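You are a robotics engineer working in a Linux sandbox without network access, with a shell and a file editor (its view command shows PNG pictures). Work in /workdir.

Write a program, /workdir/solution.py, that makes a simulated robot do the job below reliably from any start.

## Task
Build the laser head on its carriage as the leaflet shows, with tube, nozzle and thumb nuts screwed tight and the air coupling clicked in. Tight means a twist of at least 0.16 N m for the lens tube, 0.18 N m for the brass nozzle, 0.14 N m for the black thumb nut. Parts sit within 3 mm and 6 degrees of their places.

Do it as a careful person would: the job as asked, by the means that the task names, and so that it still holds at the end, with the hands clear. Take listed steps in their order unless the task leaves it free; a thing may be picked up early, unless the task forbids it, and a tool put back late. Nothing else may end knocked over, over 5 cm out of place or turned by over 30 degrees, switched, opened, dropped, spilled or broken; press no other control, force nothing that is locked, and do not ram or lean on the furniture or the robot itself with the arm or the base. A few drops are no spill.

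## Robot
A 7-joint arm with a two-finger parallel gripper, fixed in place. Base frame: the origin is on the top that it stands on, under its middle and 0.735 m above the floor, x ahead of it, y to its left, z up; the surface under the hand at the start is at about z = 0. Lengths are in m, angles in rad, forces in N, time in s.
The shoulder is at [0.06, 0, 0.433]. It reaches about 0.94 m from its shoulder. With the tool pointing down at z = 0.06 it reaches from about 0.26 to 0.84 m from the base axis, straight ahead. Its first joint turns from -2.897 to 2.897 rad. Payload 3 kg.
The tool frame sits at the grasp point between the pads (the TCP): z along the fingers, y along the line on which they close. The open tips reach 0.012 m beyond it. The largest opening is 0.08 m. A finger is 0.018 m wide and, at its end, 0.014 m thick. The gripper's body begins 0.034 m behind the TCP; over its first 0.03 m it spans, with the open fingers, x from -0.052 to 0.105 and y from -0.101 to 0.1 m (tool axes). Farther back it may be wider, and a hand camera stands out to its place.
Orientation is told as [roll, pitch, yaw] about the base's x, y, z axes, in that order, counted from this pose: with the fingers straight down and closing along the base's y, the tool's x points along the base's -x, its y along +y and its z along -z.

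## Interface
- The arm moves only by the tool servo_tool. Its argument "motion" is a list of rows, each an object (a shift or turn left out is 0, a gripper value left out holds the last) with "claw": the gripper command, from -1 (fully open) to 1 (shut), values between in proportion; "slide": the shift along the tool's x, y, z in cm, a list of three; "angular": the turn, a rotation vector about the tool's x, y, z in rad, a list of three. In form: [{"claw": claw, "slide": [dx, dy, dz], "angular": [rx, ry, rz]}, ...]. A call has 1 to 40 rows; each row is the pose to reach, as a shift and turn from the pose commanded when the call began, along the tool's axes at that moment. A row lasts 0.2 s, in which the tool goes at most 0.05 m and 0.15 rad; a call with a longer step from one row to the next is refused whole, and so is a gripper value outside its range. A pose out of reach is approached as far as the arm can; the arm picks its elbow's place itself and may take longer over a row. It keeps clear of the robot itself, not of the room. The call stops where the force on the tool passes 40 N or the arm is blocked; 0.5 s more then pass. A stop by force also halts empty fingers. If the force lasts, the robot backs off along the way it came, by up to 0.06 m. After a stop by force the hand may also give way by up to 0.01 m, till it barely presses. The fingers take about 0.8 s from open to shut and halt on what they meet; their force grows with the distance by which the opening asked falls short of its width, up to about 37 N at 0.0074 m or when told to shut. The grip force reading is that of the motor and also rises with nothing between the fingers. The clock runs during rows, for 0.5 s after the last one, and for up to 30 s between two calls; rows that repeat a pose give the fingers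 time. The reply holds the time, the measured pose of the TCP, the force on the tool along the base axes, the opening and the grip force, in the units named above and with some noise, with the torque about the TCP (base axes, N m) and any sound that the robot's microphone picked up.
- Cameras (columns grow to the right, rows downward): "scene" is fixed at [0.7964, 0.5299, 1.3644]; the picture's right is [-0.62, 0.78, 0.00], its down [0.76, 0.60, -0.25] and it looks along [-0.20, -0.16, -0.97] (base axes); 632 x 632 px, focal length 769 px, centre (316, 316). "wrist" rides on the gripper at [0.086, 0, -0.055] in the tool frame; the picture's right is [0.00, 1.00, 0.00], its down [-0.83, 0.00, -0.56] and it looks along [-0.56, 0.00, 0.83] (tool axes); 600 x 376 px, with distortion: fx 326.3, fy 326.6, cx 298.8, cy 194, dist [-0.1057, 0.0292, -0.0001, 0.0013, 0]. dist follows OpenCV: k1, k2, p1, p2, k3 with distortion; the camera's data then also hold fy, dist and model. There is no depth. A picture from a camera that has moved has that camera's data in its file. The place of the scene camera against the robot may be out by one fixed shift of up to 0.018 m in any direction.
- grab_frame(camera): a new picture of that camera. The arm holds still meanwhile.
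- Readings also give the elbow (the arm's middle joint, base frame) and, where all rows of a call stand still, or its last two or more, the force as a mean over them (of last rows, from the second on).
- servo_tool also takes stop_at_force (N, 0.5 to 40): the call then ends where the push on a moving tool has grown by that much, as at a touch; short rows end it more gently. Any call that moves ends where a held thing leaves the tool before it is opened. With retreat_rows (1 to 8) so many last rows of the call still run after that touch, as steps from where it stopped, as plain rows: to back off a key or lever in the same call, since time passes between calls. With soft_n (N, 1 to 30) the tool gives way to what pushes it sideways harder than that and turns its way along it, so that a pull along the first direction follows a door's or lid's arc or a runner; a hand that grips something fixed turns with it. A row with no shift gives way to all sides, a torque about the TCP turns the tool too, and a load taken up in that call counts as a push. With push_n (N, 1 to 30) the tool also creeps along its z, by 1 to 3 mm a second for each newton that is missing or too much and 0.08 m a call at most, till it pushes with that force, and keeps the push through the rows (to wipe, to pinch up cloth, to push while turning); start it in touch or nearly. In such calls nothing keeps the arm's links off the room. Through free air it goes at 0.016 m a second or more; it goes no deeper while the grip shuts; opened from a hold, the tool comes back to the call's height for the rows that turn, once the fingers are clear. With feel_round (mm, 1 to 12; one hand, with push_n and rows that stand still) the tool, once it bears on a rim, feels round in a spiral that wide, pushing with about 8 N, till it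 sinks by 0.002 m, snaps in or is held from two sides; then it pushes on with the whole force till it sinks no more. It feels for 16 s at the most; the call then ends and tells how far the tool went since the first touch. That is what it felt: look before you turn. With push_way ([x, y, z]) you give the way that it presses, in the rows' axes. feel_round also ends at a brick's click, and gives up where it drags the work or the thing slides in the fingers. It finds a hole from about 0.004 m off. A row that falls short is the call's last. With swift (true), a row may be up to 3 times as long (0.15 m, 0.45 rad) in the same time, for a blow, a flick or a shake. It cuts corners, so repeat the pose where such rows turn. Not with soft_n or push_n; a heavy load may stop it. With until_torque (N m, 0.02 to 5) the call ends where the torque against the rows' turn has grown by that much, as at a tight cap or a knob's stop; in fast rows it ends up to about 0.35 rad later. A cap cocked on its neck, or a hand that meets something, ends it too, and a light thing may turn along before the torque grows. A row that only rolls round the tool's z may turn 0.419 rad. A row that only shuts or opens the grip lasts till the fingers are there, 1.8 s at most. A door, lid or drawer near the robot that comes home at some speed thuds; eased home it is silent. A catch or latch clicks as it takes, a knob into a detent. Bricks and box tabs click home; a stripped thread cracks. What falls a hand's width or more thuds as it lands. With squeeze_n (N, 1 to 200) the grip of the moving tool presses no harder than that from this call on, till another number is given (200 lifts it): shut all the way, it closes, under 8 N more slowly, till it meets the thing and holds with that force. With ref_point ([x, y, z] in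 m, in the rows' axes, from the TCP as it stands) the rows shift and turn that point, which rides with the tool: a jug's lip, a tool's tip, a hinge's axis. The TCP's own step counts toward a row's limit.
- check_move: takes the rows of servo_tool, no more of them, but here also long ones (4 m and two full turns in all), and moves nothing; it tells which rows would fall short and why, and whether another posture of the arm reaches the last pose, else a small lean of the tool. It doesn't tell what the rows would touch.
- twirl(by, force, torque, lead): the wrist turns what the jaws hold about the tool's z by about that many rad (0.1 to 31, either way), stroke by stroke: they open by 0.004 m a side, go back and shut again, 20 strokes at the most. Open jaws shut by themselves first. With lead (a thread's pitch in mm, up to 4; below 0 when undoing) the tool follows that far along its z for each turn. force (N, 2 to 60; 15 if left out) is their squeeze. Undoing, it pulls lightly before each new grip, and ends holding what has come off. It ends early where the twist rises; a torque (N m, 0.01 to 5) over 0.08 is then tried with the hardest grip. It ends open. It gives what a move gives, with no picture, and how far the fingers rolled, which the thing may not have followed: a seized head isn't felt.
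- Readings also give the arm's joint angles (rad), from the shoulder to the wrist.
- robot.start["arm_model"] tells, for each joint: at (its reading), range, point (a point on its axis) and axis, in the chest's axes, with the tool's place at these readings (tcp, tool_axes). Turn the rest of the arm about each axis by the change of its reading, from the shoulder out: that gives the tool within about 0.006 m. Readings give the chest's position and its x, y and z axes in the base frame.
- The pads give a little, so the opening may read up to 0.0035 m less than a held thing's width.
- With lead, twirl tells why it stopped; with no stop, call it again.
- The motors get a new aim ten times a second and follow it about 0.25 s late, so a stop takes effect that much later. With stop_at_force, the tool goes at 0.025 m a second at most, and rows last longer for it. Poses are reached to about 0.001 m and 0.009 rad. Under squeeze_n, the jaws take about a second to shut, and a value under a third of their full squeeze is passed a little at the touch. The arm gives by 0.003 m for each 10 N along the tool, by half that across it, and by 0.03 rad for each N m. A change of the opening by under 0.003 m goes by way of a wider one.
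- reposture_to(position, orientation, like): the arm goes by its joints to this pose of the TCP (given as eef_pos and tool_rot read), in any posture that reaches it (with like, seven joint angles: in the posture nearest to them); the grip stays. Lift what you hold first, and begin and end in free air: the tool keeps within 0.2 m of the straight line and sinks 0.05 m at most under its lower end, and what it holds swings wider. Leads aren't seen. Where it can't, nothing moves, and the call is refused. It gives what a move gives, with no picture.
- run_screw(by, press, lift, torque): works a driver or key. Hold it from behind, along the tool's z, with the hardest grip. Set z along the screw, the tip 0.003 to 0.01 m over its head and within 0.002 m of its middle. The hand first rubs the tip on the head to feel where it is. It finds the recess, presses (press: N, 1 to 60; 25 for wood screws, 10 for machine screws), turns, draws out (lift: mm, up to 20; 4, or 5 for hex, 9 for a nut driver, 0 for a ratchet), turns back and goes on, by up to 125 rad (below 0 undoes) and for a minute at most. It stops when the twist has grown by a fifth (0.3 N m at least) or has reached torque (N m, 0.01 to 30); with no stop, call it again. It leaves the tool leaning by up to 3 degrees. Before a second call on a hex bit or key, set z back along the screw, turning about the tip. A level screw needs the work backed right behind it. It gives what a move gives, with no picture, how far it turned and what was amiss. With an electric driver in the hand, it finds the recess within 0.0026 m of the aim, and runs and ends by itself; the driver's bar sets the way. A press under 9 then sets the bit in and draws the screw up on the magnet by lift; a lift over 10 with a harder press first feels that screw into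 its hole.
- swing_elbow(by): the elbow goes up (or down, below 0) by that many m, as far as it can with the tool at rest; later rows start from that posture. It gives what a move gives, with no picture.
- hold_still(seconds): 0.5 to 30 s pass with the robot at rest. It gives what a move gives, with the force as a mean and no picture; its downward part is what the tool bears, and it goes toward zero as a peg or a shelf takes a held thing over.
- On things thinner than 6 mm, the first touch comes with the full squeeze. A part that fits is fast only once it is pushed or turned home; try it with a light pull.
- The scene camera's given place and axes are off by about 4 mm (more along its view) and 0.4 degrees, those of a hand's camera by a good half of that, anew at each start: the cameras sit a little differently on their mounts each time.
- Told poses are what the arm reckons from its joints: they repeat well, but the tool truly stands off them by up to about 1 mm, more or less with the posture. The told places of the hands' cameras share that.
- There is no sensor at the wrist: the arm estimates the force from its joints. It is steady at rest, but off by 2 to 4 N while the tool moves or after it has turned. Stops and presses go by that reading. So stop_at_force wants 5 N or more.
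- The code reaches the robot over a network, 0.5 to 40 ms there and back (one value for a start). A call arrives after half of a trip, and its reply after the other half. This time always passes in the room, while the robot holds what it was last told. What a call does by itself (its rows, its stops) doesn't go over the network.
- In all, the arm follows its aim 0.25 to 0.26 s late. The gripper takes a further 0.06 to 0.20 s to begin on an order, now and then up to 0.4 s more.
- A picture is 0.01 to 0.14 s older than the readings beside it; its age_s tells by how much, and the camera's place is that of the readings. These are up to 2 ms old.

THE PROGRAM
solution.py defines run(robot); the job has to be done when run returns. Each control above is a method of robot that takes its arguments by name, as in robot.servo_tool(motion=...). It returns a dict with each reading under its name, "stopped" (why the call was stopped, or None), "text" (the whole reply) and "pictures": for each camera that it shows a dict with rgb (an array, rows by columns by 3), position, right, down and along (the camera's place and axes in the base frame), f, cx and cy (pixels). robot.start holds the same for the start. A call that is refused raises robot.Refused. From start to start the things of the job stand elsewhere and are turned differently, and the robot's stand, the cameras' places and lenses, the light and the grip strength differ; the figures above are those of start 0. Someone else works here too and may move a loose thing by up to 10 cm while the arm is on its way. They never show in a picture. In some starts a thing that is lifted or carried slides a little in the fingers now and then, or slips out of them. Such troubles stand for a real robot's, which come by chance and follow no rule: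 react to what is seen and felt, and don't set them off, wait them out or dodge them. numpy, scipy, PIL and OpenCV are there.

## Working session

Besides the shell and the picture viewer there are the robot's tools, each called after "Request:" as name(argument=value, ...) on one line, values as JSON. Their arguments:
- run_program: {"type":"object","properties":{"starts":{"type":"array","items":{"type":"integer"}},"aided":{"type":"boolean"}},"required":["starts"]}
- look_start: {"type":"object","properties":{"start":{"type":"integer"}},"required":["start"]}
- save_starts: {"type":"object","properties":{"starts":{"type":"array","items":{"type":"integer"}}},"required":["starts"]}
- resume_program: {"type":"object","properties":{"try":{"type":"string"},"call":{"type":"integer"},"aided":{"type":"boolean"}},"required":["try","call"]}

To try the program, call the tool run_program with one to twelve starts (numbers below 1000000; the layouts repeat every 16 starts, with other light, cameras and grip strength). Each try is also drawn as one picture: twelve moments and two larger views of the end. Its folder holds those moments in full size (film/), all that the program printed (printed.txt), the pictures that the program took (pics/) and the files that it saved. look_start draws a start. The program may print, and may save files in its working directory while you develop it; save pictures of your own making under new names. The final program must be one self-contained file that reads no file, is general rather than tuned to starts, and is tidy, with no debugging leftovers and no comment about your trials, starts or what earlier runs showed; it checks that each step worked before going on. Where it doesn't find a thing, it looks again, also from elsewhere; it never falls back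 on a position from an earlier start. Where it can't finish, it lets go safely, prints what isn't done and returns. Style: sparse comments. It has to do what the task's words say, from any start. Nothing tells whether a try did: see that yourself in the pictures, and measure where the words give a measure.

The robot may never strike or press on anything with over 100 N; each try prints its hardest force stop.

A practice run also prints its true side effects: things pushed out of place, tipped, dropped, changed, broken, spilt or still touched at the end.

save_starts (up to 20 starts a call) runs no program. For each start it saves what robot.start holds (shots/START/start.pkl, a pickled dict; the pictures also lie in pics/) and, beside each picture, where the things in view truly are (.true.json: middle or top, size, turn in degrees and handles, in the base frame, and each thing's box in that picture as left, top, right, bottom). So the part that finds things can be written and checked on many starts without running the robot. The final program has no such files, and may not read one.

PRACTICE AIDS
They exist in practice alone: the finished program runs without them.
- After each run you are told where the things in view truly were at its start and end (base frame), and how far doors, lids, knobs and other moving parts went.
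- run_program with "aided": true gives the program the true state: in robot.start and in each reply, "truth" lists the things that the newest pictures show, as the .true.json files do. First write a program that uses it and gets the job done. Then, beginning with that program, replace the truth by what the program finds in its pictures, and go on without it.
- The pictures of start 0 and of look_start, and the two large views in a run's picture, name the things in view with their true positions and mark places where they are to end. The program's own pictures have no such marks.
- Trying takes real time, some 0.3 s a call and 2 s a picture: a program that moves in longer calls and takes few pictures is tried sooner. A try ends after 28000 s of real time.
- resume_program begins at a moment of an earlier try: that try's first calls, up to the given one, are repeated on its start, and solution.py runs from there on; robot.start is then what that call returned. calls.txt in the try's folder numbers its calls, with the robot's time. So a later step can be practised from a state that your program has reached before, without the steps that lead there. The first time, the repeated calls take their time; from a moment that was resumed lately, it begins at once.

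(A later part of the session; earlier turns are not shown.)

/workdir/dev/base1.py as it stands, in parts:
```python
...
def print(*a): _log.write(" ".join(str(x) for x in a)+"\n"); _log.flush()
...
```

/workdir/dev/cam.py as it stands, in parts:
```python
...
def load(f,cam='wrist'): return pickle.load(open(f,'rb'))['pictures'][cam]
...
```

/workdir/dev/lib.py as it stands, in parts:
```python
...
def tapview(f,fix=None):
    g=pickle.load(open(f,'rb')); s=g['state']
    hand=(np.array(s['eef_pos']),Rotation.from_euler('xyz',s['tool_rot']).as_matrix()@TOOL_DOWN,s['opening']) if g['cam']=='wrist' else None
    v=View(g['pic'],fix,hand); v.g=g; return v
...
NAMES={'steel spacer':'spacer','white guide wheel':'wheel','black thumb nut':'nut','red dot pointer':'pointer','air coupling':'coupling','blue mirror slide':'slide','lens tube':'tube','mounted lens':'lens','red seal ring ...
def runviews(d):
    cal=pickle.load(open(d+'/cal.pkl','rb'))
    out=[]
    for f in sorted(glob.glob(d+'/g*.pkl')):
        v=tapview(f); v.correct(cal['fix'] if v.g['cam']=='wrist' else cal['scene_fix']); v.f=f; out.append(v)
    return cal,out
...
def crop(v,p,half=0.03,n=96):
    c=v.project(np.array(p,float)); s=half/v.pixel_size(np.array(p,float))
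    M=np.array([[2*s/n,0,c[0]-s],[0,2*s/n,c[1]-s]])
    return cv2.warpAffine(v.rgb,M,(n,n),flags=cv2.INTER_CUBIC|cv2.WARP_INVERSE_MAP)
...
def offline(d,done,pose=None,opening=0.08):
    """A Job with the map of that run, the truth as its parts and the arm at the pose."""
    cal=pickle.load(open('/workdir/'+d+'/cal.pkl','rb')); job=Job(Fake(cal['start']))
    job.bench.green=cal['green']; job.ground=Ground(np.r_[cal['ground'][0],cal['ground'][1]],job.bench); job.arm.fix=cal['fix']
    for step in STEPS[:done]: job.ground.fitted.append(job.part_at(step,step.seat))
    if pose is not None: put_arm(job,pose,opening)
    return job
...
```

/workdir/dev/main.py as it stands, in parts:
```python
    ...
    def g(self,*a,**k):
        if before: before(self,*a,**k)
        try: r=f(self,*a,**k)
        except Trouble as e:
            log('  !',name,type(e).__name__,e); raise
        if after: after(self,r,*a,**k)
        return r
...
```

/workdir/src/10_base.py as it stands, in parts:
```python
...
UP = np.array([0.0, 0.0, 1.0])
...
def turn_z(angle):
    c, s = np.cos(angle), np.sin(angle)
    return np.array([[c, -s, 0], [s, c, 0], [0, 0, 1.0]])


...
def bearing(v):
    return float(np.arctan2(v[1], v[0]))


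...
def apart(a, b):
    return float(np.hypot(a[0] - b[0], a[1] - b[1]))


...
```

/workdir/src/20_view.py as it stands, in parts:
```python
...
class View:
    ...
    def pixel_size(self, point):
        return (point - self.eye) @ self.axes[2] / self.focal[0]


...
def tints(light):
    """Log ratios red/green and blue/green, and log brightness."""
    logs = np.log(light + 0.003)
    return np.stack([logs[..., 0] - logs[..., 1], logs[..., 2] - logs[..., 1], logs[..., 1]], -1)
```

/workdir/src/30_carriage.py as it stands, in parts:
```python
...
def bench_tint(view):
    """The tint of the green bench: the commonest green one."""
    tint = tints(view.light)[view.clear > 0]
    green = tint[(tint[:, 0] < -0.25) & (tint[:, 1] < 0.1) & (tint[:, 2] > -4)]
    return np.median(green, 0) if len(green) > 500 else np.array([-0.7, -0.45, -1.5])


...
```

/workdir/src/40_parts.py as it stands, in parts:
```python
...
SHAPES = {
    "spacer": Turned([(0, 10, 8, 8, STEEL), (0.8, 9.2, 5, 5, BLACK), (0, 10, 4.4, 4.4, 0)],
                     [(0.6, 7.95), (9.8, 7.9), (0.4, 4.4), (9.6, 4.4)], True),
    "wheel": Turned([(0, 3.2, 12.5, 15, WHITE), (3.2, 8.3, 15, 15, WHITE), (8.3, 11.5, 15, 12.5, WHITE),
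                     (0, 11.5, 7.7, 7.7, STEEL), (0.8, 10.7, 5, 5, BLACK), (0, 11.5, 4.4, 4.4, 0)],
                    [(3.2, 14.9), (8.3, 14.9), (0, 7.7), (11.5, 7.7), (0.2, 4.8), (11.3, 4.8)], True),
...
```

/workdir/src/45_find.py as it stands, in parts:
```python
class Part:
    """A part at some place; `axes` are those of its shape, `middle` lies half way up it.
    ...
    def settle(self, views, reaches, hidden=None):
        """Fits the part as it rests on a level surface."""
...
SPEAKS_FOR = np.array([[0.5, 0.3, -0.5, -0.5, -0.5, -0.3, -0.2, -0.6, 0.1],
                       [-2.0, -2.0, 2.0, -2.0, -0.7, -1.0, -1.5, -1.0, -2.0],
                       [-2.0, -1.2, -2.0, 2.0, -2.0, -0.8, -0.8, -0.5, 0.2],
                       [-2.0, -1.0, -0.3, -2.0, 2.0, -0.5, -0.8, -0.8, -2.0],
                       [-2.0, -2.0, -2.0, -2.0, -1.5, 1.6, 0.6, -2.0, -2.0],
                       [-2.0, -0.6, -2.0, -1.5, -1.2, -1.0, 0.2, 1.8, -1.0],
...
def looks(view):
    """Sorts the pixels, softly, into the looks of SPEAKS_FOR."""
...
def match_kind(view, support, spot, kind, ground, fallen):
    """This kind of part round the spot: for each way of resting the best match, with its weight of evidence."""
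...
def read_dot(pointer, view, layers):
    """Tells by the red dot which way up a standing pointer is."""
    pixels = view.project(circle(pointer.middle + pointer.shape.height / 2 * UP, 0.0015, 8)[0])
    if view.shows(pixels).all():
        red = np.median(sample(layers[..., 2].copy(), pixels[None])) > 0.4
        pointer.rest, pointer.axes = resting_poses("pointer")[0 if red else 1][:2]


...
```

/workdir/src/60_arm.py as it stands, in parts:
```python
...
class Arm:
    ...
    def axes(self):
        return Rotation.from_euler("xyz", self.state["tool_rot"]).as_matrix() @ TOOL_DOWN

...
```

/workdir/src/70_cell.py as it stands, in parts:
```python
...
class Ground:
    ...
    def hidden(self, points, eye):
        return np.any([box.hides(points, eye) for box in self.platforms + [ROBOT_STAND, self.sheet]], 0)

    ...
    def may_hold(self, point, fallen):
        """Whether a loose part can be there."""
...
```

```bash
cd /workdir && sed -n '/STEP right wheel/,$p' runs/021_start12/log.txt | cut -c1-330 | head -40; echo; sed -n '/STEP air coupling/,$p' runs/021_start31/log.txt | cut -c1-250 | head -30; grep MAP runs/021_start31/log.txt
```

```text
STEP right wheel call 78
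  ! no grip wheel [0.1625 0.0529 0.0057] upright
  #79 servo 1  177.6 [0.5156, 0.2193, 0.1221] [-0.002, -0.003, 1.396] F [0.7, 0.4, -0.6] o 0.014 0.1 q [0.5, 0.0, 2.3, -0.0, 0.3, -0.9] 
  #80 servo 1  178.9 [0.5152, 0.2196, 0.122] [-0.004, 0.003, 1.398] F [1.0, 0.1, -0.4] o 0.0797 0.1 q [0.5, 0.0, 2.3, -0.0, 0.3, -0.9] 
  #81 repos 0  180.9 [0.2341, 0.1187, 0.1251] [-0.005, 0.546, 0.737] F [0.8, 1.0, 1.0] o 0.0797 0.1 q [0.2, -0.0, 2.9, -0.1, 0.6, -0.0] 
  #82 servo 1  181.6 [0.2342, 0.1188, 0.1158] [-0.004, 0.548, 0.738] F [-1.3, 0.2, 0.7] o 0.0797 0.0 q [0.2, -0.0, 2.9, -0.1, 0.6, 0.0] 
  #83 picture wrist right wheel
  saw wheel(0.162 0.053 t1.21 v0.86) coupling(0.247 0.195 t1.18 v1.50)
  ! no grip wheel [0.1624 0.0533 0.0058] upright
  #84 repos 0  201.8 [0.2433, 0.0959, 0.086] [0.003, -0.603, -2.662] F [1.0, 0.9, 0.7] o 0.0797 0.1 q [0.4, -0.0, 2.8, 0.0, 0.5, -3.1] 
  #85 picture wrist right wheel
  saw wheel(0.162 0.053 t1.12 v1.13) wheel(-0.048 0.230 t0.85 v0.30) wheel(0.053 0.199 t0.74 v0.19) wheel(-0.082 0.212 t0.76 v0.21) wheel(0.058 0.179 t0.75 v0.20) wheel(-0.053 0.162 t0.71 v0.16) wheel(0.060 0.220 t0.73 v0.18) wheel(-0.093 0.191 t0.70 v0.15) wheel(-0.060 0.139 t0.65 v0.10) wheel(0.204 -0.075 t0.64 v0.09) wheel(0.
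  ! no grip wheel [0.1623 0.0533 0.0058] upright
  #86 repos 0  225.7 [0.2297, 0.1156, 0.0856] [-0.002, -0.6, -2.393] F [1.5, 0.6, 0.1] o 0.0797 0.0 q [0.4, 0.0, 2.8, -0.1, 0.5, -3.1] 
  #87 picture wrist right wheel
  saw wheel(0.163 0.054 t1.00 v1.28) wheel(0.204 -0.079 t0.84 v0.38) wheel(-0.012 0.190 t0.86 v0.31) wheel(-0.085 0.170 t0.81 v0.26) wheel(-0.028 0.157 t0.73 v0.18) wheel(0.045 0.190 t0.71 v0.16) wheel(-0.117 0.138 t0.64 v0.09) wheel(0.050 0.168 t0.59 v0.04) wheel(0.228 -0.073 t0.59 v0.04) wheel(0.158 -0.035 t0.53 v-0.02) spacer
  ! no grip wheel [0.1631 0.0538 0.0058] upright
  #88 repos 0  251.8 [0.258, 0.0756, 0.1151] [-0.003, 0.55, 0.225] F [-0.2, 0.3, -0.8] o 0.0797 0.0 q [0.2, 0.0, 2.9, 0.1, 0.6, 0.0] 
  #89 picture wrist right wheel
  saw wheel(0.163 0.053 t1.19 v1.50) nut(0.202 0.252 t1.12 v1.50) coupling(0.247 0.195 t1.20 v1.50) coupling/inverted(0.283 0.022 t0.52 v-0.03)
  ! no grip wheel [0.1627 0.0533 0.0058] upright
  #90 repos 0  270.1 [0.2581, 0.0744, 0.1152] [-0.002, 0.55, 0.216] F [-0.4, 0.3, -0.9] o 0.0797 0.1 q [0.2, -0.0, 2.9, 0.1, 0.6, 0.0] 
  #91 picture wrist right wheel
  saw wheel(0.163 0.053 t1.23 v1.50) nut(0.202 0.252 t1.06 v1.50) coupling(0.247 0.195 t1.17 v1.50) coupling/inverted(0.283 0.022 t0.51 v-0.04)
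  ! no grip wheel [0.1627 0.0533 0.0058] upright
  #92 repos 0  294.1 [0.2439, 0.0954, 0.0858] [0.004, -0.602, -2.664] F [0.8, -0.6, 0.9] o 0.0797 0.1 q [0.4, -0.0, 2.8, 0.0, 0.5, -3.1] 
  #93 picture wrist right wheel
  saw wheel(0.163 0.053 t1.17 v1.50) tube/inverted(-0.157 0.162 t0.54 v-0.01) tube/inverted(0.098 0.116 t0.54 v-0.01) wheel(-0.047 0.226 t0.90 v0.65) wheel(0.059 0.180 t0.81 v0.26) wheel(-0.080 0.214 t0.78 v0.44) wheel(0.054 0.198 t0.72 v0.35) wheel(0.068 0.215 t0.71 v0.16) wheel(0.194 -0.096 t0.70 v0.15) wheel(-0.064 0.150 t0.6
  ! no grip wheel [0.1627 0.0534 0.0058] upright
  #94 repos 0  317.7 [0.23, 0.1156, 0.0856] [0.005, -0.602, -2.403] F [2.1, -1.4, -0.5] o 0.0797 0.0 q [0.4, -0.0, 2.8, -0.1, 0.5, -3.1] 
  #95 picture wrist right wheel
  saw tube(0.061 0.134 t0.54 v-0.01) wheel(0.162 0.053 t1.00 v1.50) wheel(-0.057 0.166 t0.82 v0.27) wheel(0.203 -0.080 t0.82 v0.27) wheel(-0.093 0.145 t0.69 v0.14) wheel(0.046 0.191 t0.68 v0.13) wheel(-0.071 0.190 t0.63 v0.08) wheel(0.227 -0.071 t0.63 v0.08) wheel(0.048 0.168 t0.59 v0.04) spacer(0.097 0.026 t0.61 v0.06) spacer(0
  ! no grip wheel [0.1624 0.0532 0.0058] upright
  #96 repos 0  339.6 [0.2342, 0.1191, 0.1155] [0.003, 0.548, 0.745] F [-0.4, 0.9, -0.8] o 0.0797 0.1 q [0.2, 0.0, 2.9, -0.1, 0.6, -0.0] 
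  #97 picture wrist right wheel
  saw wheel(0.163 0.053 t1.19 v1.50) coupling(0.248 0.195 t1.12 v1.50)
  ! no grip wheel [0.1629 0.0534 0.0058] upright
  #98 repos 0  358.8 [0.2342, 0.1191, 0.1155] [0.003, 0.548, 0.745] F [-0.4, 1.0, -0.8] o 0.0797 0.0 q [0.2, 0.0, 2.9, -0.1, 0.6, -0.0] 
  #99 picture wrist right wheel
  saw wheel(0.163 0.053 t1.20 v1.50) coupling(0.248 0.195 t1.18 v1.50)

STEP air coupling call 161
  ! no grip coupling [0.4555 0.2202 0.0225] upright
  #162 servo 1  800.9 [0.4909, 0.2709, 0.0992] [-0.002, -0.003, -0.12] F [0.9, 0.5, -2.1] o 0.0798 0.1 q [0.6, -0.1, 2.3, 0.1, 0.3, 0.6] 
  #163 repos 0  802.0 [0.4742, 0.215, 0.0996] [0.004, 0.298, -0.277] F [1.9, 0.6, -3.8] o 0.0798 0.0 q [0.5, 0.0, 2.3, 0.4, 0.6, 0.4] 
  #164 servo 1  802.7 [0.4744, 0.2149, 0.0978] [0.002, 0.298, -0.275] F [2.0, -0.3, -3.5] o 0.0798 0.0 q [0.5, 0.0, 2.3, 0.4, 0.6, 0.4] 
  #165 picture wrist air coupling
  saw nozzle(0.600 0.351 t1.00 v1.50) coupling(0.456 0.220 t1.13 v0.73)
  ! no grip coupling [0.4556 0.2202 0.0225] upright
  #166 repos 0  835.0 [0.4547, 0.2169, 0.0998] [-0.002, 0.005, 1.291] F [-0.5, -2.1, 2.0] o 0.0798 0.0 q [0.5, 0.0, 2.5, -0.0, 0.2, -0.8] 
  #167 picture wrist air coupling
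  saw slide(0.739 0.326 t0.76 v1.24) nozzle(0.600 0.351 t0.52 v1.50) coupling(0.456 0.220 t0.97 v0.84) nut(0.528 0.365 t0.59 v0.04)
  ! no grip coupling [0.4557 0.2203 0.0225] upright
  #168 repos 0  867.9 [0.4369, 0.2254, 0.098] [0.002, 0.3, 2.862] F [-0.5, -6.0, 2.7] o 0.0798 0.0 q [0.5, -0.1, 2.4, -1.6, 0.2, -0.8] 
  #169 picture wrist air coupling
  saw coupling(0.456 0.220 t0.96 v0.96) pointer/inverted(0.512 0.094 t0.57 v0.47)
  ! no grip coupling [0.4555 0.22   0.0225] upright
  #170 repos 0  900.8 [0.4301, 0.2132, 0.0956] [-0.002, -0.302, 0.244] F [-0.2, -1.3, 1.1] o 0.0798 0.1 q [0.6, -0.2, 2.7, 0.0, -0.4, 0.4] 
  #171 picture wrist air coupling
  saw pointer(0.513 0.095 t1.28 v1.49) tube(0.744 0.338 t0.69 v0.14) lens(0.581 0.118 t1.10 v1.50) ring(1.024 -0.111 t0.90 v0.35) ring(0.981 -0.085 t0.85 v0.30) coupling(0.455 0.220 t0.94 v1.04) nut(0.782 0.725 t0.58 v0.03) pointer/inverted(0.613 0.3
  ! no grip coupling [0.4554 0.2202 0.0225] upright
  #172 repos 0  933.7 [0.4374, 0.2392, 0.096] [0.0, -0.302, -0.805] F [-0.2, 1.6, -0.5] o 0.0798 0.1 q [0.6, -0.5, 2.5, -0.5, 0.1, 2.0] 
  #173 picture wrist air coupling
  saw pointer/inverted(0.512 0.095 t1.22 v0.84) tube(0.706 0.248 t0.51 v-0.04) ring(0.921 -0.099 t0.84 v0.29) ring(1.015 -0.103 t0.78 v0.23) ring(0.972 -0.015 t0.76 v0.21) nut/inverted(0.774 0.241 t0.66 v0.11) wheel(0.444 0.085 t0.50 v-0.05) coupling
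  ! no grip coupling [0.4554 0.2202 0.0225] upright
  #174 servo 1  964.5 [0.437, 0.2387, 0.1245] [0.0, -0.3, -0.803] F [0.8, 0.6, 0.0] o 0.0798 0.1 q [0.5, -0.5, 2.5, -0.4, 0.2, 1.9] 
  #175 repos 0  971.6 [0.4311, 0.1798, 0.1252] [0.005, -0.599, 1.026] F [1.1, -4.0, 2.4] o 0.0798 0.1 q [0.4, 0.1, 2.5, 2.3, 0.4, -2.9] 
  #176 servo 4  972.9 [0.4307, 0.1799, 0.0841] [0.005, -0.599, 1.026] F [0.3, -2.4, 2.9] o 0.0798 0.2 q [0.5, 0.1, 2.5, 2.4, 0.5, -3.0] 
  #177 picture wrist air coupling
  saw tube(0.787 0.776 t0.68 v0.13) tube/inverted(0.730 0.682 t0.60 v0.05) wheel(0.665 0.555 t0.82 v0.27) wheel(0.750 0.610 t0.79 v0.24) coupling(0.457 0.222 t0.89 v0.93) wheel(0.814 0.637 t0.64 v0.09)
  ! no grip coupling [0.4568 0.2218 0.0225] upright
MAP [0.5291 0.2372 0.    ] 180.09491005567799 [ 0.0013  0.0001 -0.0021  0.0054 -0.0025  0.0043] True nozzle(0.599 0.351 t1.16 v1.50) wheel(0.412 0.305 t1.18 v1.50) nut(0.438 0.472 t1.13 v1.50) nut(0.491 0.435 t1.09 v1.50) wheel(0.383 0.377 t1.16 v1.47) lens(0.581 0.118 t0.91 v1.18) slide(0.737 0.326 t1.00 v1.03) spacer(0.400 0.112 t0.98 v0.92) pointer(0.513 0.095 t1.20 v0.65) ring(0.745 0.139 t1.20 v0.65) tube(0.621 0.454 t1.13 v0.58) coupling(0.455 0.220 t1.08 v0.45) spacer(0.241 0.096 t0.91 v0.36)
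```

```bash
cd /workdir && short() { sed -E 's/ q \[/ q[/; s/\[.stops so far[^]]*\]//' | cut -c1-${1:-230}; }; sed -n '/STEP mirror slide/,/TOOK slide/p' runs/021_start21/log.txt | grep -v "servo\|repos" | short 200 | head -14; echo; sed -n '/STEP right thumb nut/,/FOOT right thumb nut None/p' runs/021_start25/log.txt | tail -22 | short 400
```

```text
STEP mirror slide call 185
  grip slide [0.4694 0.359  0.033 ] upright tw -20 tilt 0.00 open 0.042 then 0.00 upright
  #188 picture wrist mirror slide
  saw tube/inverted(0.466 0.357 t0.58 v0.03)
  #191 picture wrist mirror slide
  saw 
  #193 picture wrist mirror slide
  saw nozzle(0.353 0.204 t1.15 v1.50) lens(0.347 0.105 t1.15 v1.50)
  #195 picture wrist mirror slide
  saw 
  #197 picture wrist mirror slide
  saw 
  #199 picture wrist mirror slide
  saw 

  #171 servo 4  504.0 [0.1139, 0.3951, 0.0543] [-0.002, 0.0, -0.21] F [-0.8, 0.5, -3.0] o 0.0358 0.0 q[0.6, 0.0, 2.6, 0.0, -0.0, 1.6] 
  #172 servo 10 {'stop_at_force': 8} 506.5 [0.1145, 0.3952, 0.0152] [-0.002, 0.0, -0.21] F [-1.4, 1.5, 2.4] o 0.0358 0.0 q[0.7, 0.0, 2.5, 0.1, -0.1, 1.6] 
  #173 servo 1 {'squeeze_n': 30} 507.6 [0.1145, 0.3952, 0.0151] [-0.002, 0.0, -0.211] F [-1.3, 1.2, 2.4] o 0.0227 26.0 q[0.7, 0.0, 2.5, 0.1, -0.1, 1.6] 
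TOOK nut [0.1141 0.395  0.0065] [ 0.3841 -0.      8.6005] open 0.0227 [('nut', [0.115, 0.395, 0.007], 0, -117.0), ('nut', [0.387, 0.345, 0.062], 0, -156.0)]
  #174 servo 4  509.1 [0.1138, 0.395, 0.0649] [-0.002, 0.0, -0.21] F [-1.4, -0.3, 3.1] o 0.0227 25.5 q[0.6, 0.0, 2.6, 0.1, -0.0, 1.6] 
  #175 repos 0  510.8 [0.3349, 0.2892, 0.0974] [0.0, 0.002, -0.786] F [2.2, -3.0, 2.4] o 0.0227 25.2 q[0.4, 0.0, 2.7, 0.0, 0.1, 1.6] 
  #176 picture wrist right thumb nut
HOLD nut [-0.2 -0.5 -0. ] 0.26 true [(array([-0.6, -0.1, -0.2]), 0)]
  #177 servo 5 {'stop_at_force': 5} 512.3 [0.334, 0.2902, 0.0862] [0.0, 0.0, -0.786] F [1.9, 2.5, -0.2] o 0.0227 26.0 q[0.5, -0.0, 2.6, 0.0, 0.0, 1.6] 
  #178 servo 9 {'stop_at_force': 5.0} 514.4 [0.3339, 0.291, 0.077] [0.004, 0.003, -0.784] F [-2.5, 4.1, -2.9] o 0.0227 26.2 q[0.5, 0.0, 2.6, 0.0, -0.0, 1.6] 
IN right thumb nut [  1.    1.1 -61.9] 0.062
  #179 twirl 0 {'by': 31, 'lead': 1.0, 'force': 15, 'torque': 0.25200000000000006} 534.0 [0.3338, 0.2883, 0.0782] [-0.009, 0.003, 1.309] F [-2.5, -0.8, -3.2] o 0.0 2.1 q[0.5, 0.0, 2.6, -0.7, 0.0, 0.0] 
  #180 servo 1  534.7 [0.3337, 0.2902, 0.0782] [0.003, -0.002, 1.309] F [-1.9, -0.9, -2.9] o 0.0 2.6 q[0.5, 0.1, 2.6, -0.7, 0.0, 0.0] 
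  #181 twirl 0 {'by': 31, 'lead': 1.0, 'force': 28, 'torque': 0.22400000000000003} 536.7 [0.3336, 0.29, 0.0782] [0.003, -0.002, 1.309] F [-1.9, -0.8, -2.8] o 0.0 2.5 q[0.5, 0.1, 2.6, -0.7, 0.0, 0.0] 
FAST right thumb nut False
  #182 servo 4  538.0 [0.3335, 0.2901, 0.0953] [0.0, 0.005, 1.309] F [-2.4, 0.0, -4.2] o 0.0 1.8 q[0.5, 0.1, 2.6, -0.6, 0.1, -0.0] 
  #183 servo 1  539.0 [0.3335, 0.2901, 0.0952] [0.0, 0.005, 1.309] F [-2.5, -0.6, -3.5] o 0.014 0.0 q[0.5, 0.1, 2.6, -0.6, 0.1, -0.0] 
  #184 servo 1  539.7 [0.3335, 0.2901, 0.0953] [0.0, 0.005, 1.309] F [-2.7, -1.2, -3.3] o 0.014 0.0 q[0.5, 0.1, 2.6, -0.6, 0.1, -0.0] 
  #185 servo 5 {'stop_at_force': 5} 541.2 [0.3336, 0.2903, 0.0853] [0.0, 0.007, 1.309] F [-0.7, 1.6, 1.3] o 0.014 0.1 q[0.5, 0.1, 2.6, -0.6, 0.1, 0.0] 
  #186 servo 7 {'stop_at_force': 5.0} 543.1 [0.3336, 0.2905, 0.0768] [0.0, 0.005, 1.309] F [-1.0, -0.3, -1.0] o 0.014 0.1 q[0.5, 0.1, 2.6, -0.7, 0.1, 0.0] 
  #187 servo 4  544.4 [0.3334, 0.2902, 0.0986] [0.0, 0.005, 1.309] F [0.7, -1.9, -0.5] o 0.014 0.0 q[0.4, 0.1, 2.6, -0.6, 0.1, -0.0] 
FOOT right thumb nut None
```

```bash
cd /workdir && sed -n '/STEP right spacer/,/HOLD/p' runs/021_start25/log.txt | sed -n '/TOOK/,$p' | head -16 | cut -c1-420; grep -B2 "travel Trouble" runs/021_start19/log.txt | cut -c1-420; grep -h END runs/021_*/log.txt
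```

```text
TOOK spacer [ 0.3447 -0.0621  0.005 ] [ 6.6621 -0.     10.1096] open 0.0149 [('spacer', [0.388, 0.345, 0.039], 0, -19.0), ('spacer', [0.345, -0.061, 0.005], 0, 142.0)]
PUT spacer -0.62 upright
  #62 servo 13  152.1 [0.3457, -0.0633, 0.2407] [0.002, -0.618, 0.837] F [0.9, 0.6, -3.1] o 0.0149 25.8 q [-0.7, 1.1, 3.0, 1.6, 1.1, -2.4] ['out of reach, approached as far as the arm can: row 9 (row 9: joint 4 at its end (1 is at the shoulder); short by 0.009 m and 0.0 rad)', 'stops so far: 1']
  ! travel Trouble a move ended early (out of reach)
  ! put_down Trouble a move ended early (out of reach)
PUT spacer -0.6180009444781914 upright
  #63 servo 6  156.7 [0.3475, -0.0648, 0.257] [0.002, -0.62, 0.836] F [1.4, -0.5, -1.1] o 0.0149 26.0 q [-0.9, 1.1, 3.0, 1.6, 1.4, -2.4] ['out of reach, approached as far as the arm can: row 2 (row 2: joint 4 at its end (1 is at the shoulder); short by 0.008 m and 0.0 rad)', 'stops so far: 1']
  ! travel Trouble a move ended early (out of reach)
  ! put_down Trouble a move ended early (out of reach)
PUT spacer -0.6180009444781914 upright
  #64 repos 0  163.6 [0.1934, 0.3142, 0.0668] [-0.002, -0.619, -2.655] F [0.0, 2.6, -1.5] o 0.0149 25.6 q [0.6, 0.1, 2.4, 0.4, 0.7, -3.0] ['stops so far: 1']
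  #65 servo 4  164.9 [0.194, 0.3145, 0.0321] [-0.002, -0.619, -2.657] F [-0.1, 0.9, -0.7] o 0.0149 26.5 q [0.7, 0.1, 2.4, 0.5, 0.7, -3.0] ['stops so far: 1']
  #66 servo 10 {'stop_at_force': 5.0} 167.4 [0.1938, 0.3144, 0.0172] [-0.002, -0.619, -2.657] F [0.5, 1.3, -1.3] o 0.0149 25.4 q [0.7, 0.1, 2.4, 0.5, 0.6, -3.0] ['stops so far: 1']
  #67 servo 1  168.5 [0.1937, 0.3144, 0.0172] [-0.002, -0.62, -2.648] F [2.7, 1.3, -1.7] o 0.029 0.1 q [0.7, 0.1, 2.4, 0.4, 0.6, -3.0] ['stops so far: 1']
  #68 servo 4  169.8 [0.2221, 0.3294, 0.0625] [-0.002, -0.62, -2.648] F [1.1, 0.3, -3.5] o 0.029 0.1 q [0.6, 0.0, 2.3, 0.4, 0.8, -3.0] ['stops so far: 1']
  grip spacer [0.1934 0.3142 0.0137] upright tw 149 tilt 0.00 open 0.028 then 0.00 upright
  #181 repos 0  691.2 [0.1429, -0.2012, 0.3336] [0.002, -0.199, 1.258] F [-0.2, -1.5, -0.2] o 0.027 0.0 q [-1.3, 0.9, 3.0, 0.8, 1.6, -3.2] 
  #182 servo 11  692.7 [0.1429, -0.2028, 0.2502] [0.004, -0.201, 1.257] F [0.3, -0.5, -1.7] o 0.027 0.1 q [-1.7, 1.4, 3.0, 1.4, 1.9, -3.4] ['out of reach, approached as far as the arm can: row 5 (row 5: joint 2, 4 at its end (1 is at the shoulder); short by 0.028 m and 0.0 rad)']
  ! travel Trouble a move ended early (out of reach)
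END cpu 1681.639187871
END cpu 184.348234
END cpu 70.696050801
END cpu 304.884985591
END cpu 131.406454093
END cpu 133.496350766
END cpu 213.881388225
END cpu 9239.770485292
```

```bash
cd /workdir && grep -E "^  #(178|179|181) " runs/021_start25/log.txt | sed -E 's/.* q \[[^]]*\]//' | cut -c1-500; sed -n '/FOOT right thumb nut None/,/HOLD/p' runs/021_start25/log.txt | grep -v "servo\|repos" | cut -c1-260; cd dev; cat > t19.py <<'E'
from lib import *
cal,vs=runviews('/workdir/runs/021_start25'); ims=[]
for v in vs:
    n=int(v.f[-8:-4])
    if 170<=n<=200: ims.append(v.rgb); print(n,[(t['centre'],t['tilt']) for t in v.g['truth'] if 'nut' in t['name']])
cal,vs=runviews('/workdir/runs/021_start21')
ims=ims[:3]+[v.rgb for v in vs if int(v.f[-8:-4])==188]
while len(ims)<4: ims.append(ims[0]*0)
cv2.imwrite('/workdir/v/a.png',np.vstack([np.hstack(ims[:2]),np.hstack(ims[2:])])[...,::-1])
E
python t19.py
```

```text
 ['stops so far: 1', "stopped in row 8: the force on the tool changed by as much as was asked; the commanded pose now lies on the row's line, as far along as the tool got"]
 ['stops so far: 1', 'fingers rolled: 1.047', 'strokes: 1', 'stopped: the grip shut on nothing']
 ['stops so far: 1', 'fingers rolled: 0.0', 'strokes: 0', 'stopped: the jaws are shut, and hold nothing']
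FOOT right thumb nut None
  #190 picture wrist right thumb nut
  saw nut(0.239 0.209 t1.32 v0.77) pointer(0.454 0.239 t0.90 v1.17) spacer/lying(0.329 0.333 t0.65 v0.10) spacer/lying(0.347 0.351 t0.63 v0.08) spacer/lying(0.310 0.317 t0.68 v0.13) spacer/lying(0.377 0.230 t0.50 v-0.05)
  grip nut [0.2389 0.2094 0.0145] upright tw 11 tilt 0.00 open 0.036 then 0.00 upright
  #193 picture wrist right thumb nut
  saw nut(0.239 0.210 t1.15 v1.38) pointer/lying(0.470 0.245 t0.73 v0.18) lens/lying(0.382 0.214 t0.59 v0.04) spacer/lying(0.278 0.278 t0.51 v-0.04) spacer/lying(0.367 0.189 t0.52 v-0.03)
  grip nut [0.2386 0.2097 0.0145] upright tw 10 tilt 0.00 open 0.036 then 0.00 upright
TOOK nut [0.2386 0.2097 0.0065] [ 0.2374 -0.      8.5993] open 0.023 [('nut', [0.24, 0.211, 0.007], 1, 21.0), ('nut', [0.387, 0.345, 0.062], 0, -156.0)]
  #200 picture wrist right thumb nut
HOLD nut [ 0.2  0.1 -0. ] 0.52 true [(array([-1.8, -0.2, -0. ]), 1)]
170 [([0.115, 0.396, 0.007], 0), ([0.387, 0.345, 0.062], 0)]
176 [([0.335, 0.289, 0.089], 0), ([0.387, 0.345, 0.062], 0)]
190 [([0.239, 0.211, 0.007], 0), ([0.387, 0.345, 0.062], 0)]
193 [([0.239, 0.211, 0.007], 0), ([0.387, 0.345, 0.062], 0)]
200 [([0.334, 0.292, 0.089], 1), ([0.387, 0.345, 0.062], 0)]
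```

View /workdir/v/a.png

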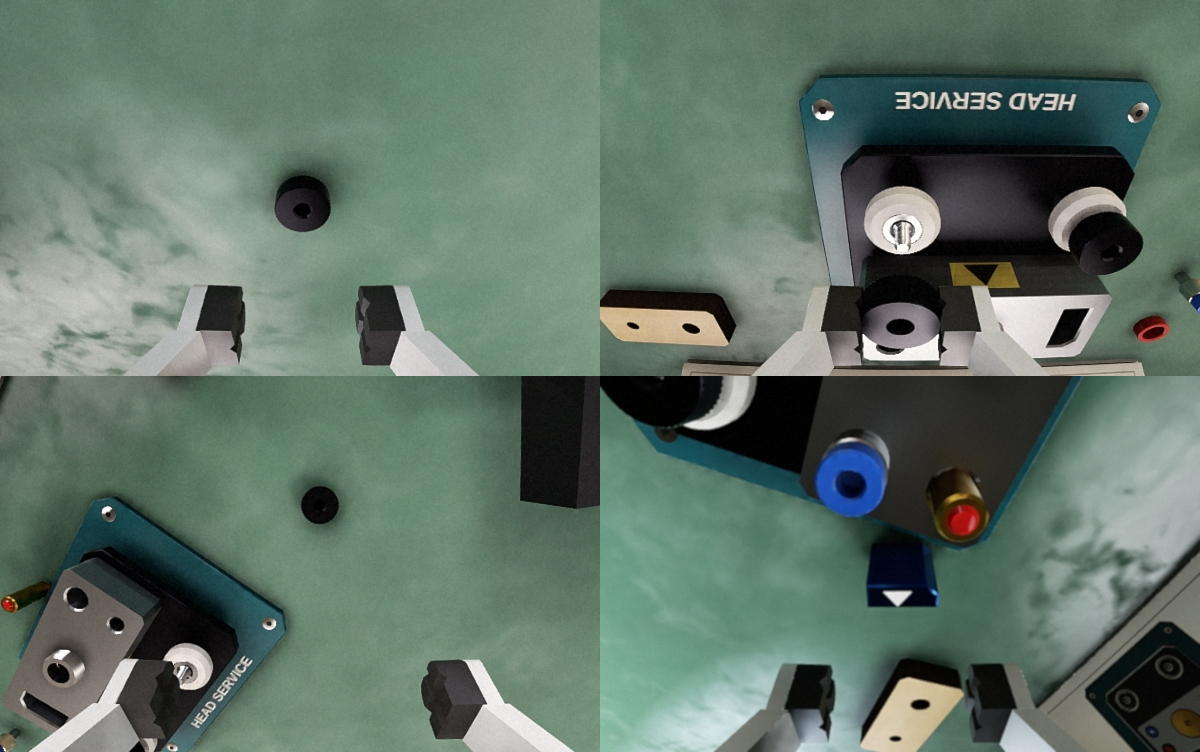

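```bash
cd /workdir/dev && cat > t20.py <<'E'
from lib import *
job=offline('runs/021_start21',8); g=job.ground
cal,vs=runviews('/workdir/runs/021_start21'); v=[v for v in vs if int(v.f[-8:-4])==188][0]
layers=looks(v); support=[np.ascontiguousarray(l) for l in np.moveaxis(layers@SPEAKS_FOR.T,-1,0)]
spot=np.array([0.469,0.36,0.018])
print('hidden',g.hidden(spot+0.004*UP,v.eye), g.may_hold(spot,False))
for w,p in match_kind(v,support,spot,'slide',g,False):
    p.grain=v.pixel_size(p.middle); print(w,p.rest,p.middle,np.degrees(bearing(p.axes[:,0])),p.likeness); p.settle([v],(4,3,2,2),g.hidden); print(p.share,p.trust,p.middle,np.degrees(bearing(p.axes[:,0])))
p=Part('slide',spot,turn_z(np.radians(21))); print('true',p.settle([v],(4,3,2,2),g.hidden).share)
t=tints(v.light)-bench_tint(v); print(t[200,300],v.rgb[200,300],t[180,300],v.rgb[180,300],layers[200,300].round(2))
pal=np.array([[0,160,0],[0,70,0],[255,0,0],[0,0,255],[255,200,0],[255,255,255],[128,128,128],[0,0,0],[0,160,160]],np.float32)
im=np.hstack([v.rgb[120:290,200:400],(layers@pal).astype(np.uint8)[120:290,200:400]])
cv2.imwrite('/workdir/v/a.png',cv2.resize(im,None,fx=3,fy=3)[...,::-1])
E
python t20.py
```

```text
hidden False True
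0.00012069012359619144 upright [0.4697 0.3583 0.018 ] 22.580969256287528 0.056818243
0.5461652874946594 0.5282902576858765 [0.4693 0.3588 0.018 ] 21.193512047815062
true 0.5459320545196533
[ 0.6225  1.4535 -4.339 ] [ 2  8 28] [ 0.6938  1.2731 -4.4162] [ 0  4 23] [0.   0.   0.   0.   0.   0.   0.   0.42 0.58]
```

View /workdir/v/a.png

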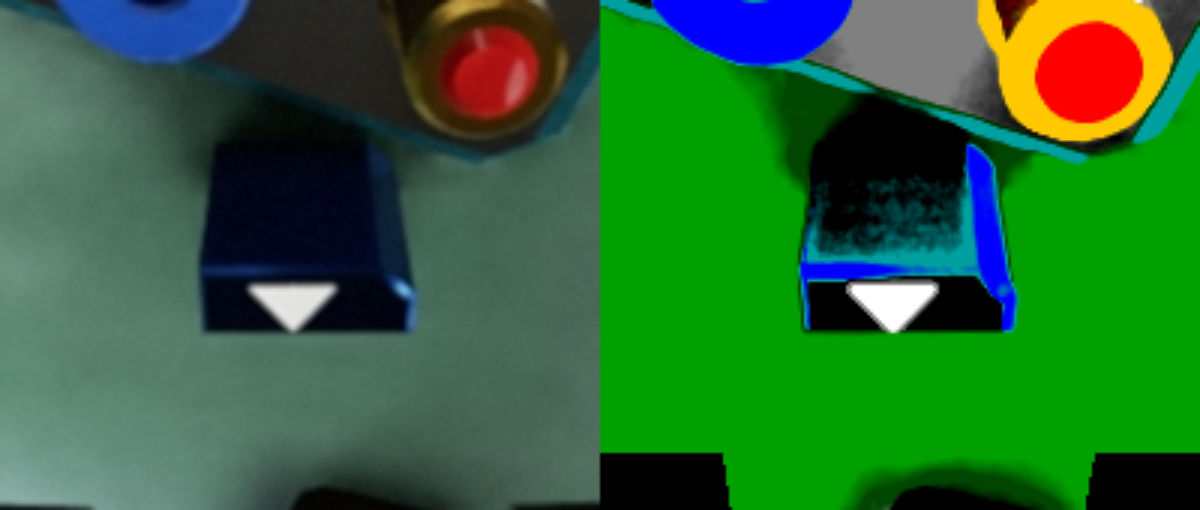

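```bash
cd /workdir/dev && cat > mknear.py <<'E'
from lib import *
out=[]
for d in sorted(glob.glob('/workdir/runs/01[56]_*')+glob.glob('/workdir/runs/02[1-9]_*')+glob.glob('/workdir/runs/03*')):
    if not os.path.exists(d+'/cal.pkl'): continue
    cal=pickle.load(open(d+'/cal.pkl','rb')); cnt={}
    for f in sorted(glob.glob(d+'/g*.pkl')):
        g=pickle.load(open(f,'rb'))
        if g['cam']!='wrist' or not g['tag'] or not g['truth']: continue
        tcp=np.array(g['state']['eef_pos'])
        for t in g['truth']:
            k=NAMES.get(t['name'])
            if k and k in g['tag'] and t['centre'][2]<0.03 and np.linalg.norm(tcp-t['centre'])<0.085 and g['state']['grasp_force']<3 and cnt.get(g['tag'],0)<3:
                cnt[g['tag']]=cnt.get(g['tag'],0)+1; out.append((d,f,k,t))
pickle.dump(out,open('near.pkl','wb')); print(len(out))
E
python mknear.py; cat > evnear.py <<'E'
from lib import *
from multiprocessing import Pool
rows=pickle.load(open('near.pkl','rb')); kinds=sys.argv[1:]
rows=[r for r in rows if not kinds or r[2] in kinds]
G={}
def one(r):
    d,f,k,t=r; cv2.setNumThreads(1)
    if d not in G: G[d]=offline(d[9:],0)
    job=G[d]; v=tapview(f,job.arm.fix); g=job.ground
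    layers=looks(v); support=[np.ascontiguousarray(l) for l in np.moveaxis(layers@SPEAKS_FOR.T,-1,0)]
    res=[]
    for w,p in match_kind(v,support,np.array(t['centre']),k,g,t['tilt'] not in(0,1,179,180)):
        p.grain=v.pixel_size(p.middle); p.settle([v],(4,3,2,2),g.hidden); res.append((w*p.share*(1 if p.rest=='upright' else .88),p))
    if not res: return (k,0,0,0,99,'',t['tilt'],f[14:])
    p=max(res,key=lambda x:x[0])[1]
    if k=='pointer' and p.rest!='lying': read_dot(p,v,layers)
    return (k,round(float(p.trust),2),round(float(p.likeness),2),round(p.share,2),round(apart(p.middle,t['centre'])*1000,1),p.rest,t['tilt'],f[14:])
with Pool(2) as P: R=P.map(one,rows,8)
for k in SHAPES:
    rs=sorted([r for r in R if r[0]==k],key=lambda r:r[1])
    if not rs: continue
    print(k,len(rs),'trust med %.2f'%np.median([r[1] for r in rs]),'worst',[r[1:4]+r[-1:] for r in rs[:2]],'err max',max(r[4] for r in rs))
    for r in rs:
        if r[5]!={0:'upright',1:'lying',2:'inverted'}[round(r[6]/90)]: print('   wrong rest',r)
E
time python evnear.py
```

```text
297
spacer 73 trust med 1.03 worst [(0.38, 0.4, 0.21, '021_start19/g0023.pkl'), (0.43, 0.42, 0.26, '021_start19/g0021.pkl')] err max 37.3
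wheel 46 trust med 1.27 worst [(0.98, 0.7, 0.68, '021_start21/g0059.pkl'), (1.01, 0.71, 0.7, '021_start21/g0080.pkl')] err max 2.6
nut 48 trust med 1.15 worst [(0.45, 0.47, 0.26, '016_start17/g0108.pkl'), (0.46, 0.42, 0.3, '021_start21/g0099.pkl')] err max 5.3
   wrong rest ('nut', 0.5, 0.48, 0.3, 2.6, 'inverted', 0, '016_start17/g0106.pkl')
pointer 24 trust med 1.04 worst [(0.15, 0.19, 0.08, '021_start25/g0241.pkl'), (0.82, 0.54, 0.59, '021_start25/g0243.pkl')] err max 40.0
   wrong rest ('pointer', 0.15, 0.19, 0.08, 40.0, 'inverted', 0, '021_start25/g0241.pkl')
coupling 24 trust med 0.99 worst [(0.56, 0.61, 0.3, '015_start10/g0183.pkl'), (0.81, 0.42, 0.64, '021_start22/g0189.pkl')] err max 2.5
slide 18 trust med 1.02 worst [(0.53, 0.06, 0.55, '021_start21/g0188.pkl'), (0.54, 0.03, 0.57, '021_start21/g0248.pkl')] err max 2.7
tube 17 trust med 1.13 worst [(0.93, 0.61, 0.67, '021_start27/g0244.pkl'), (1.03, 0.7, 0.72, '016_start24/g0204.pkl')] err max 2.5
lens 15 trust med 1.16 worst [(1.03, 0.49, 0.83, '016_start23/g0239.pkl'), (1.07, 0.42, 0.9, '016_start23/g0268.pkl')] err max 2.5
ring 15 trust med 1.25 worst [(0.82, 0.59, 0.57, '021_start21/g0382.pkl'), (1.1, 0.78, 0.75, '016_start23/g0288.pkl')] err max 2.3
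nozzle 17 trust med 1.09 worst [(0.84, 0.74, 0.51, '015_start10/g0330.pkl'), (0.97, 0.93, 0.55, '021_start25/g0344.pkl')] err max 3.2
real	0m16.849s
user	0m32.394s
sys	0m0.687s
```

```bash
cd /workdir/dev && cat > t21.py <<'E'
from lib import *
rows=pickle.load(open('near.pkl','rb'))
want=['021_start19/g0023','021_start19/g0021','016_start17/g0108','021_start21/g0099','016_start17/g0106','021_start25/g0241','015_start10/g0183','021_start21/g0248','021_start21/g0382','021_start22/g0189']
pal=np.array([[0,160,0],[0,70,0],[255,0,0],[0,0,255],[255,200,0],[255,255,255],[128,128,128],[0,0,0],[0,160,160]],np.float32)
A=[];B=[]
for w in want:
    d,f,k,t=[r for r in rows if w in r[1]][0]
    v=tapview(f,pickle.load(open(d+'/cal.pkl','rb'))['fix']); A.append(crop(v,t['centre'],0.032,240)); l=looks(v); v.rgb=(l@pal).astype(np.uint8); B.append(crop(v,t['centre'],0.032,240))
cv2.imwrite('/workdir/v/a.png',np.vstack([np.hstack(x) for x in (A[:5],B[:5],A[5:],B[5:])])[...,::-1])
E
python t21.py
```

```text
(no output)
```

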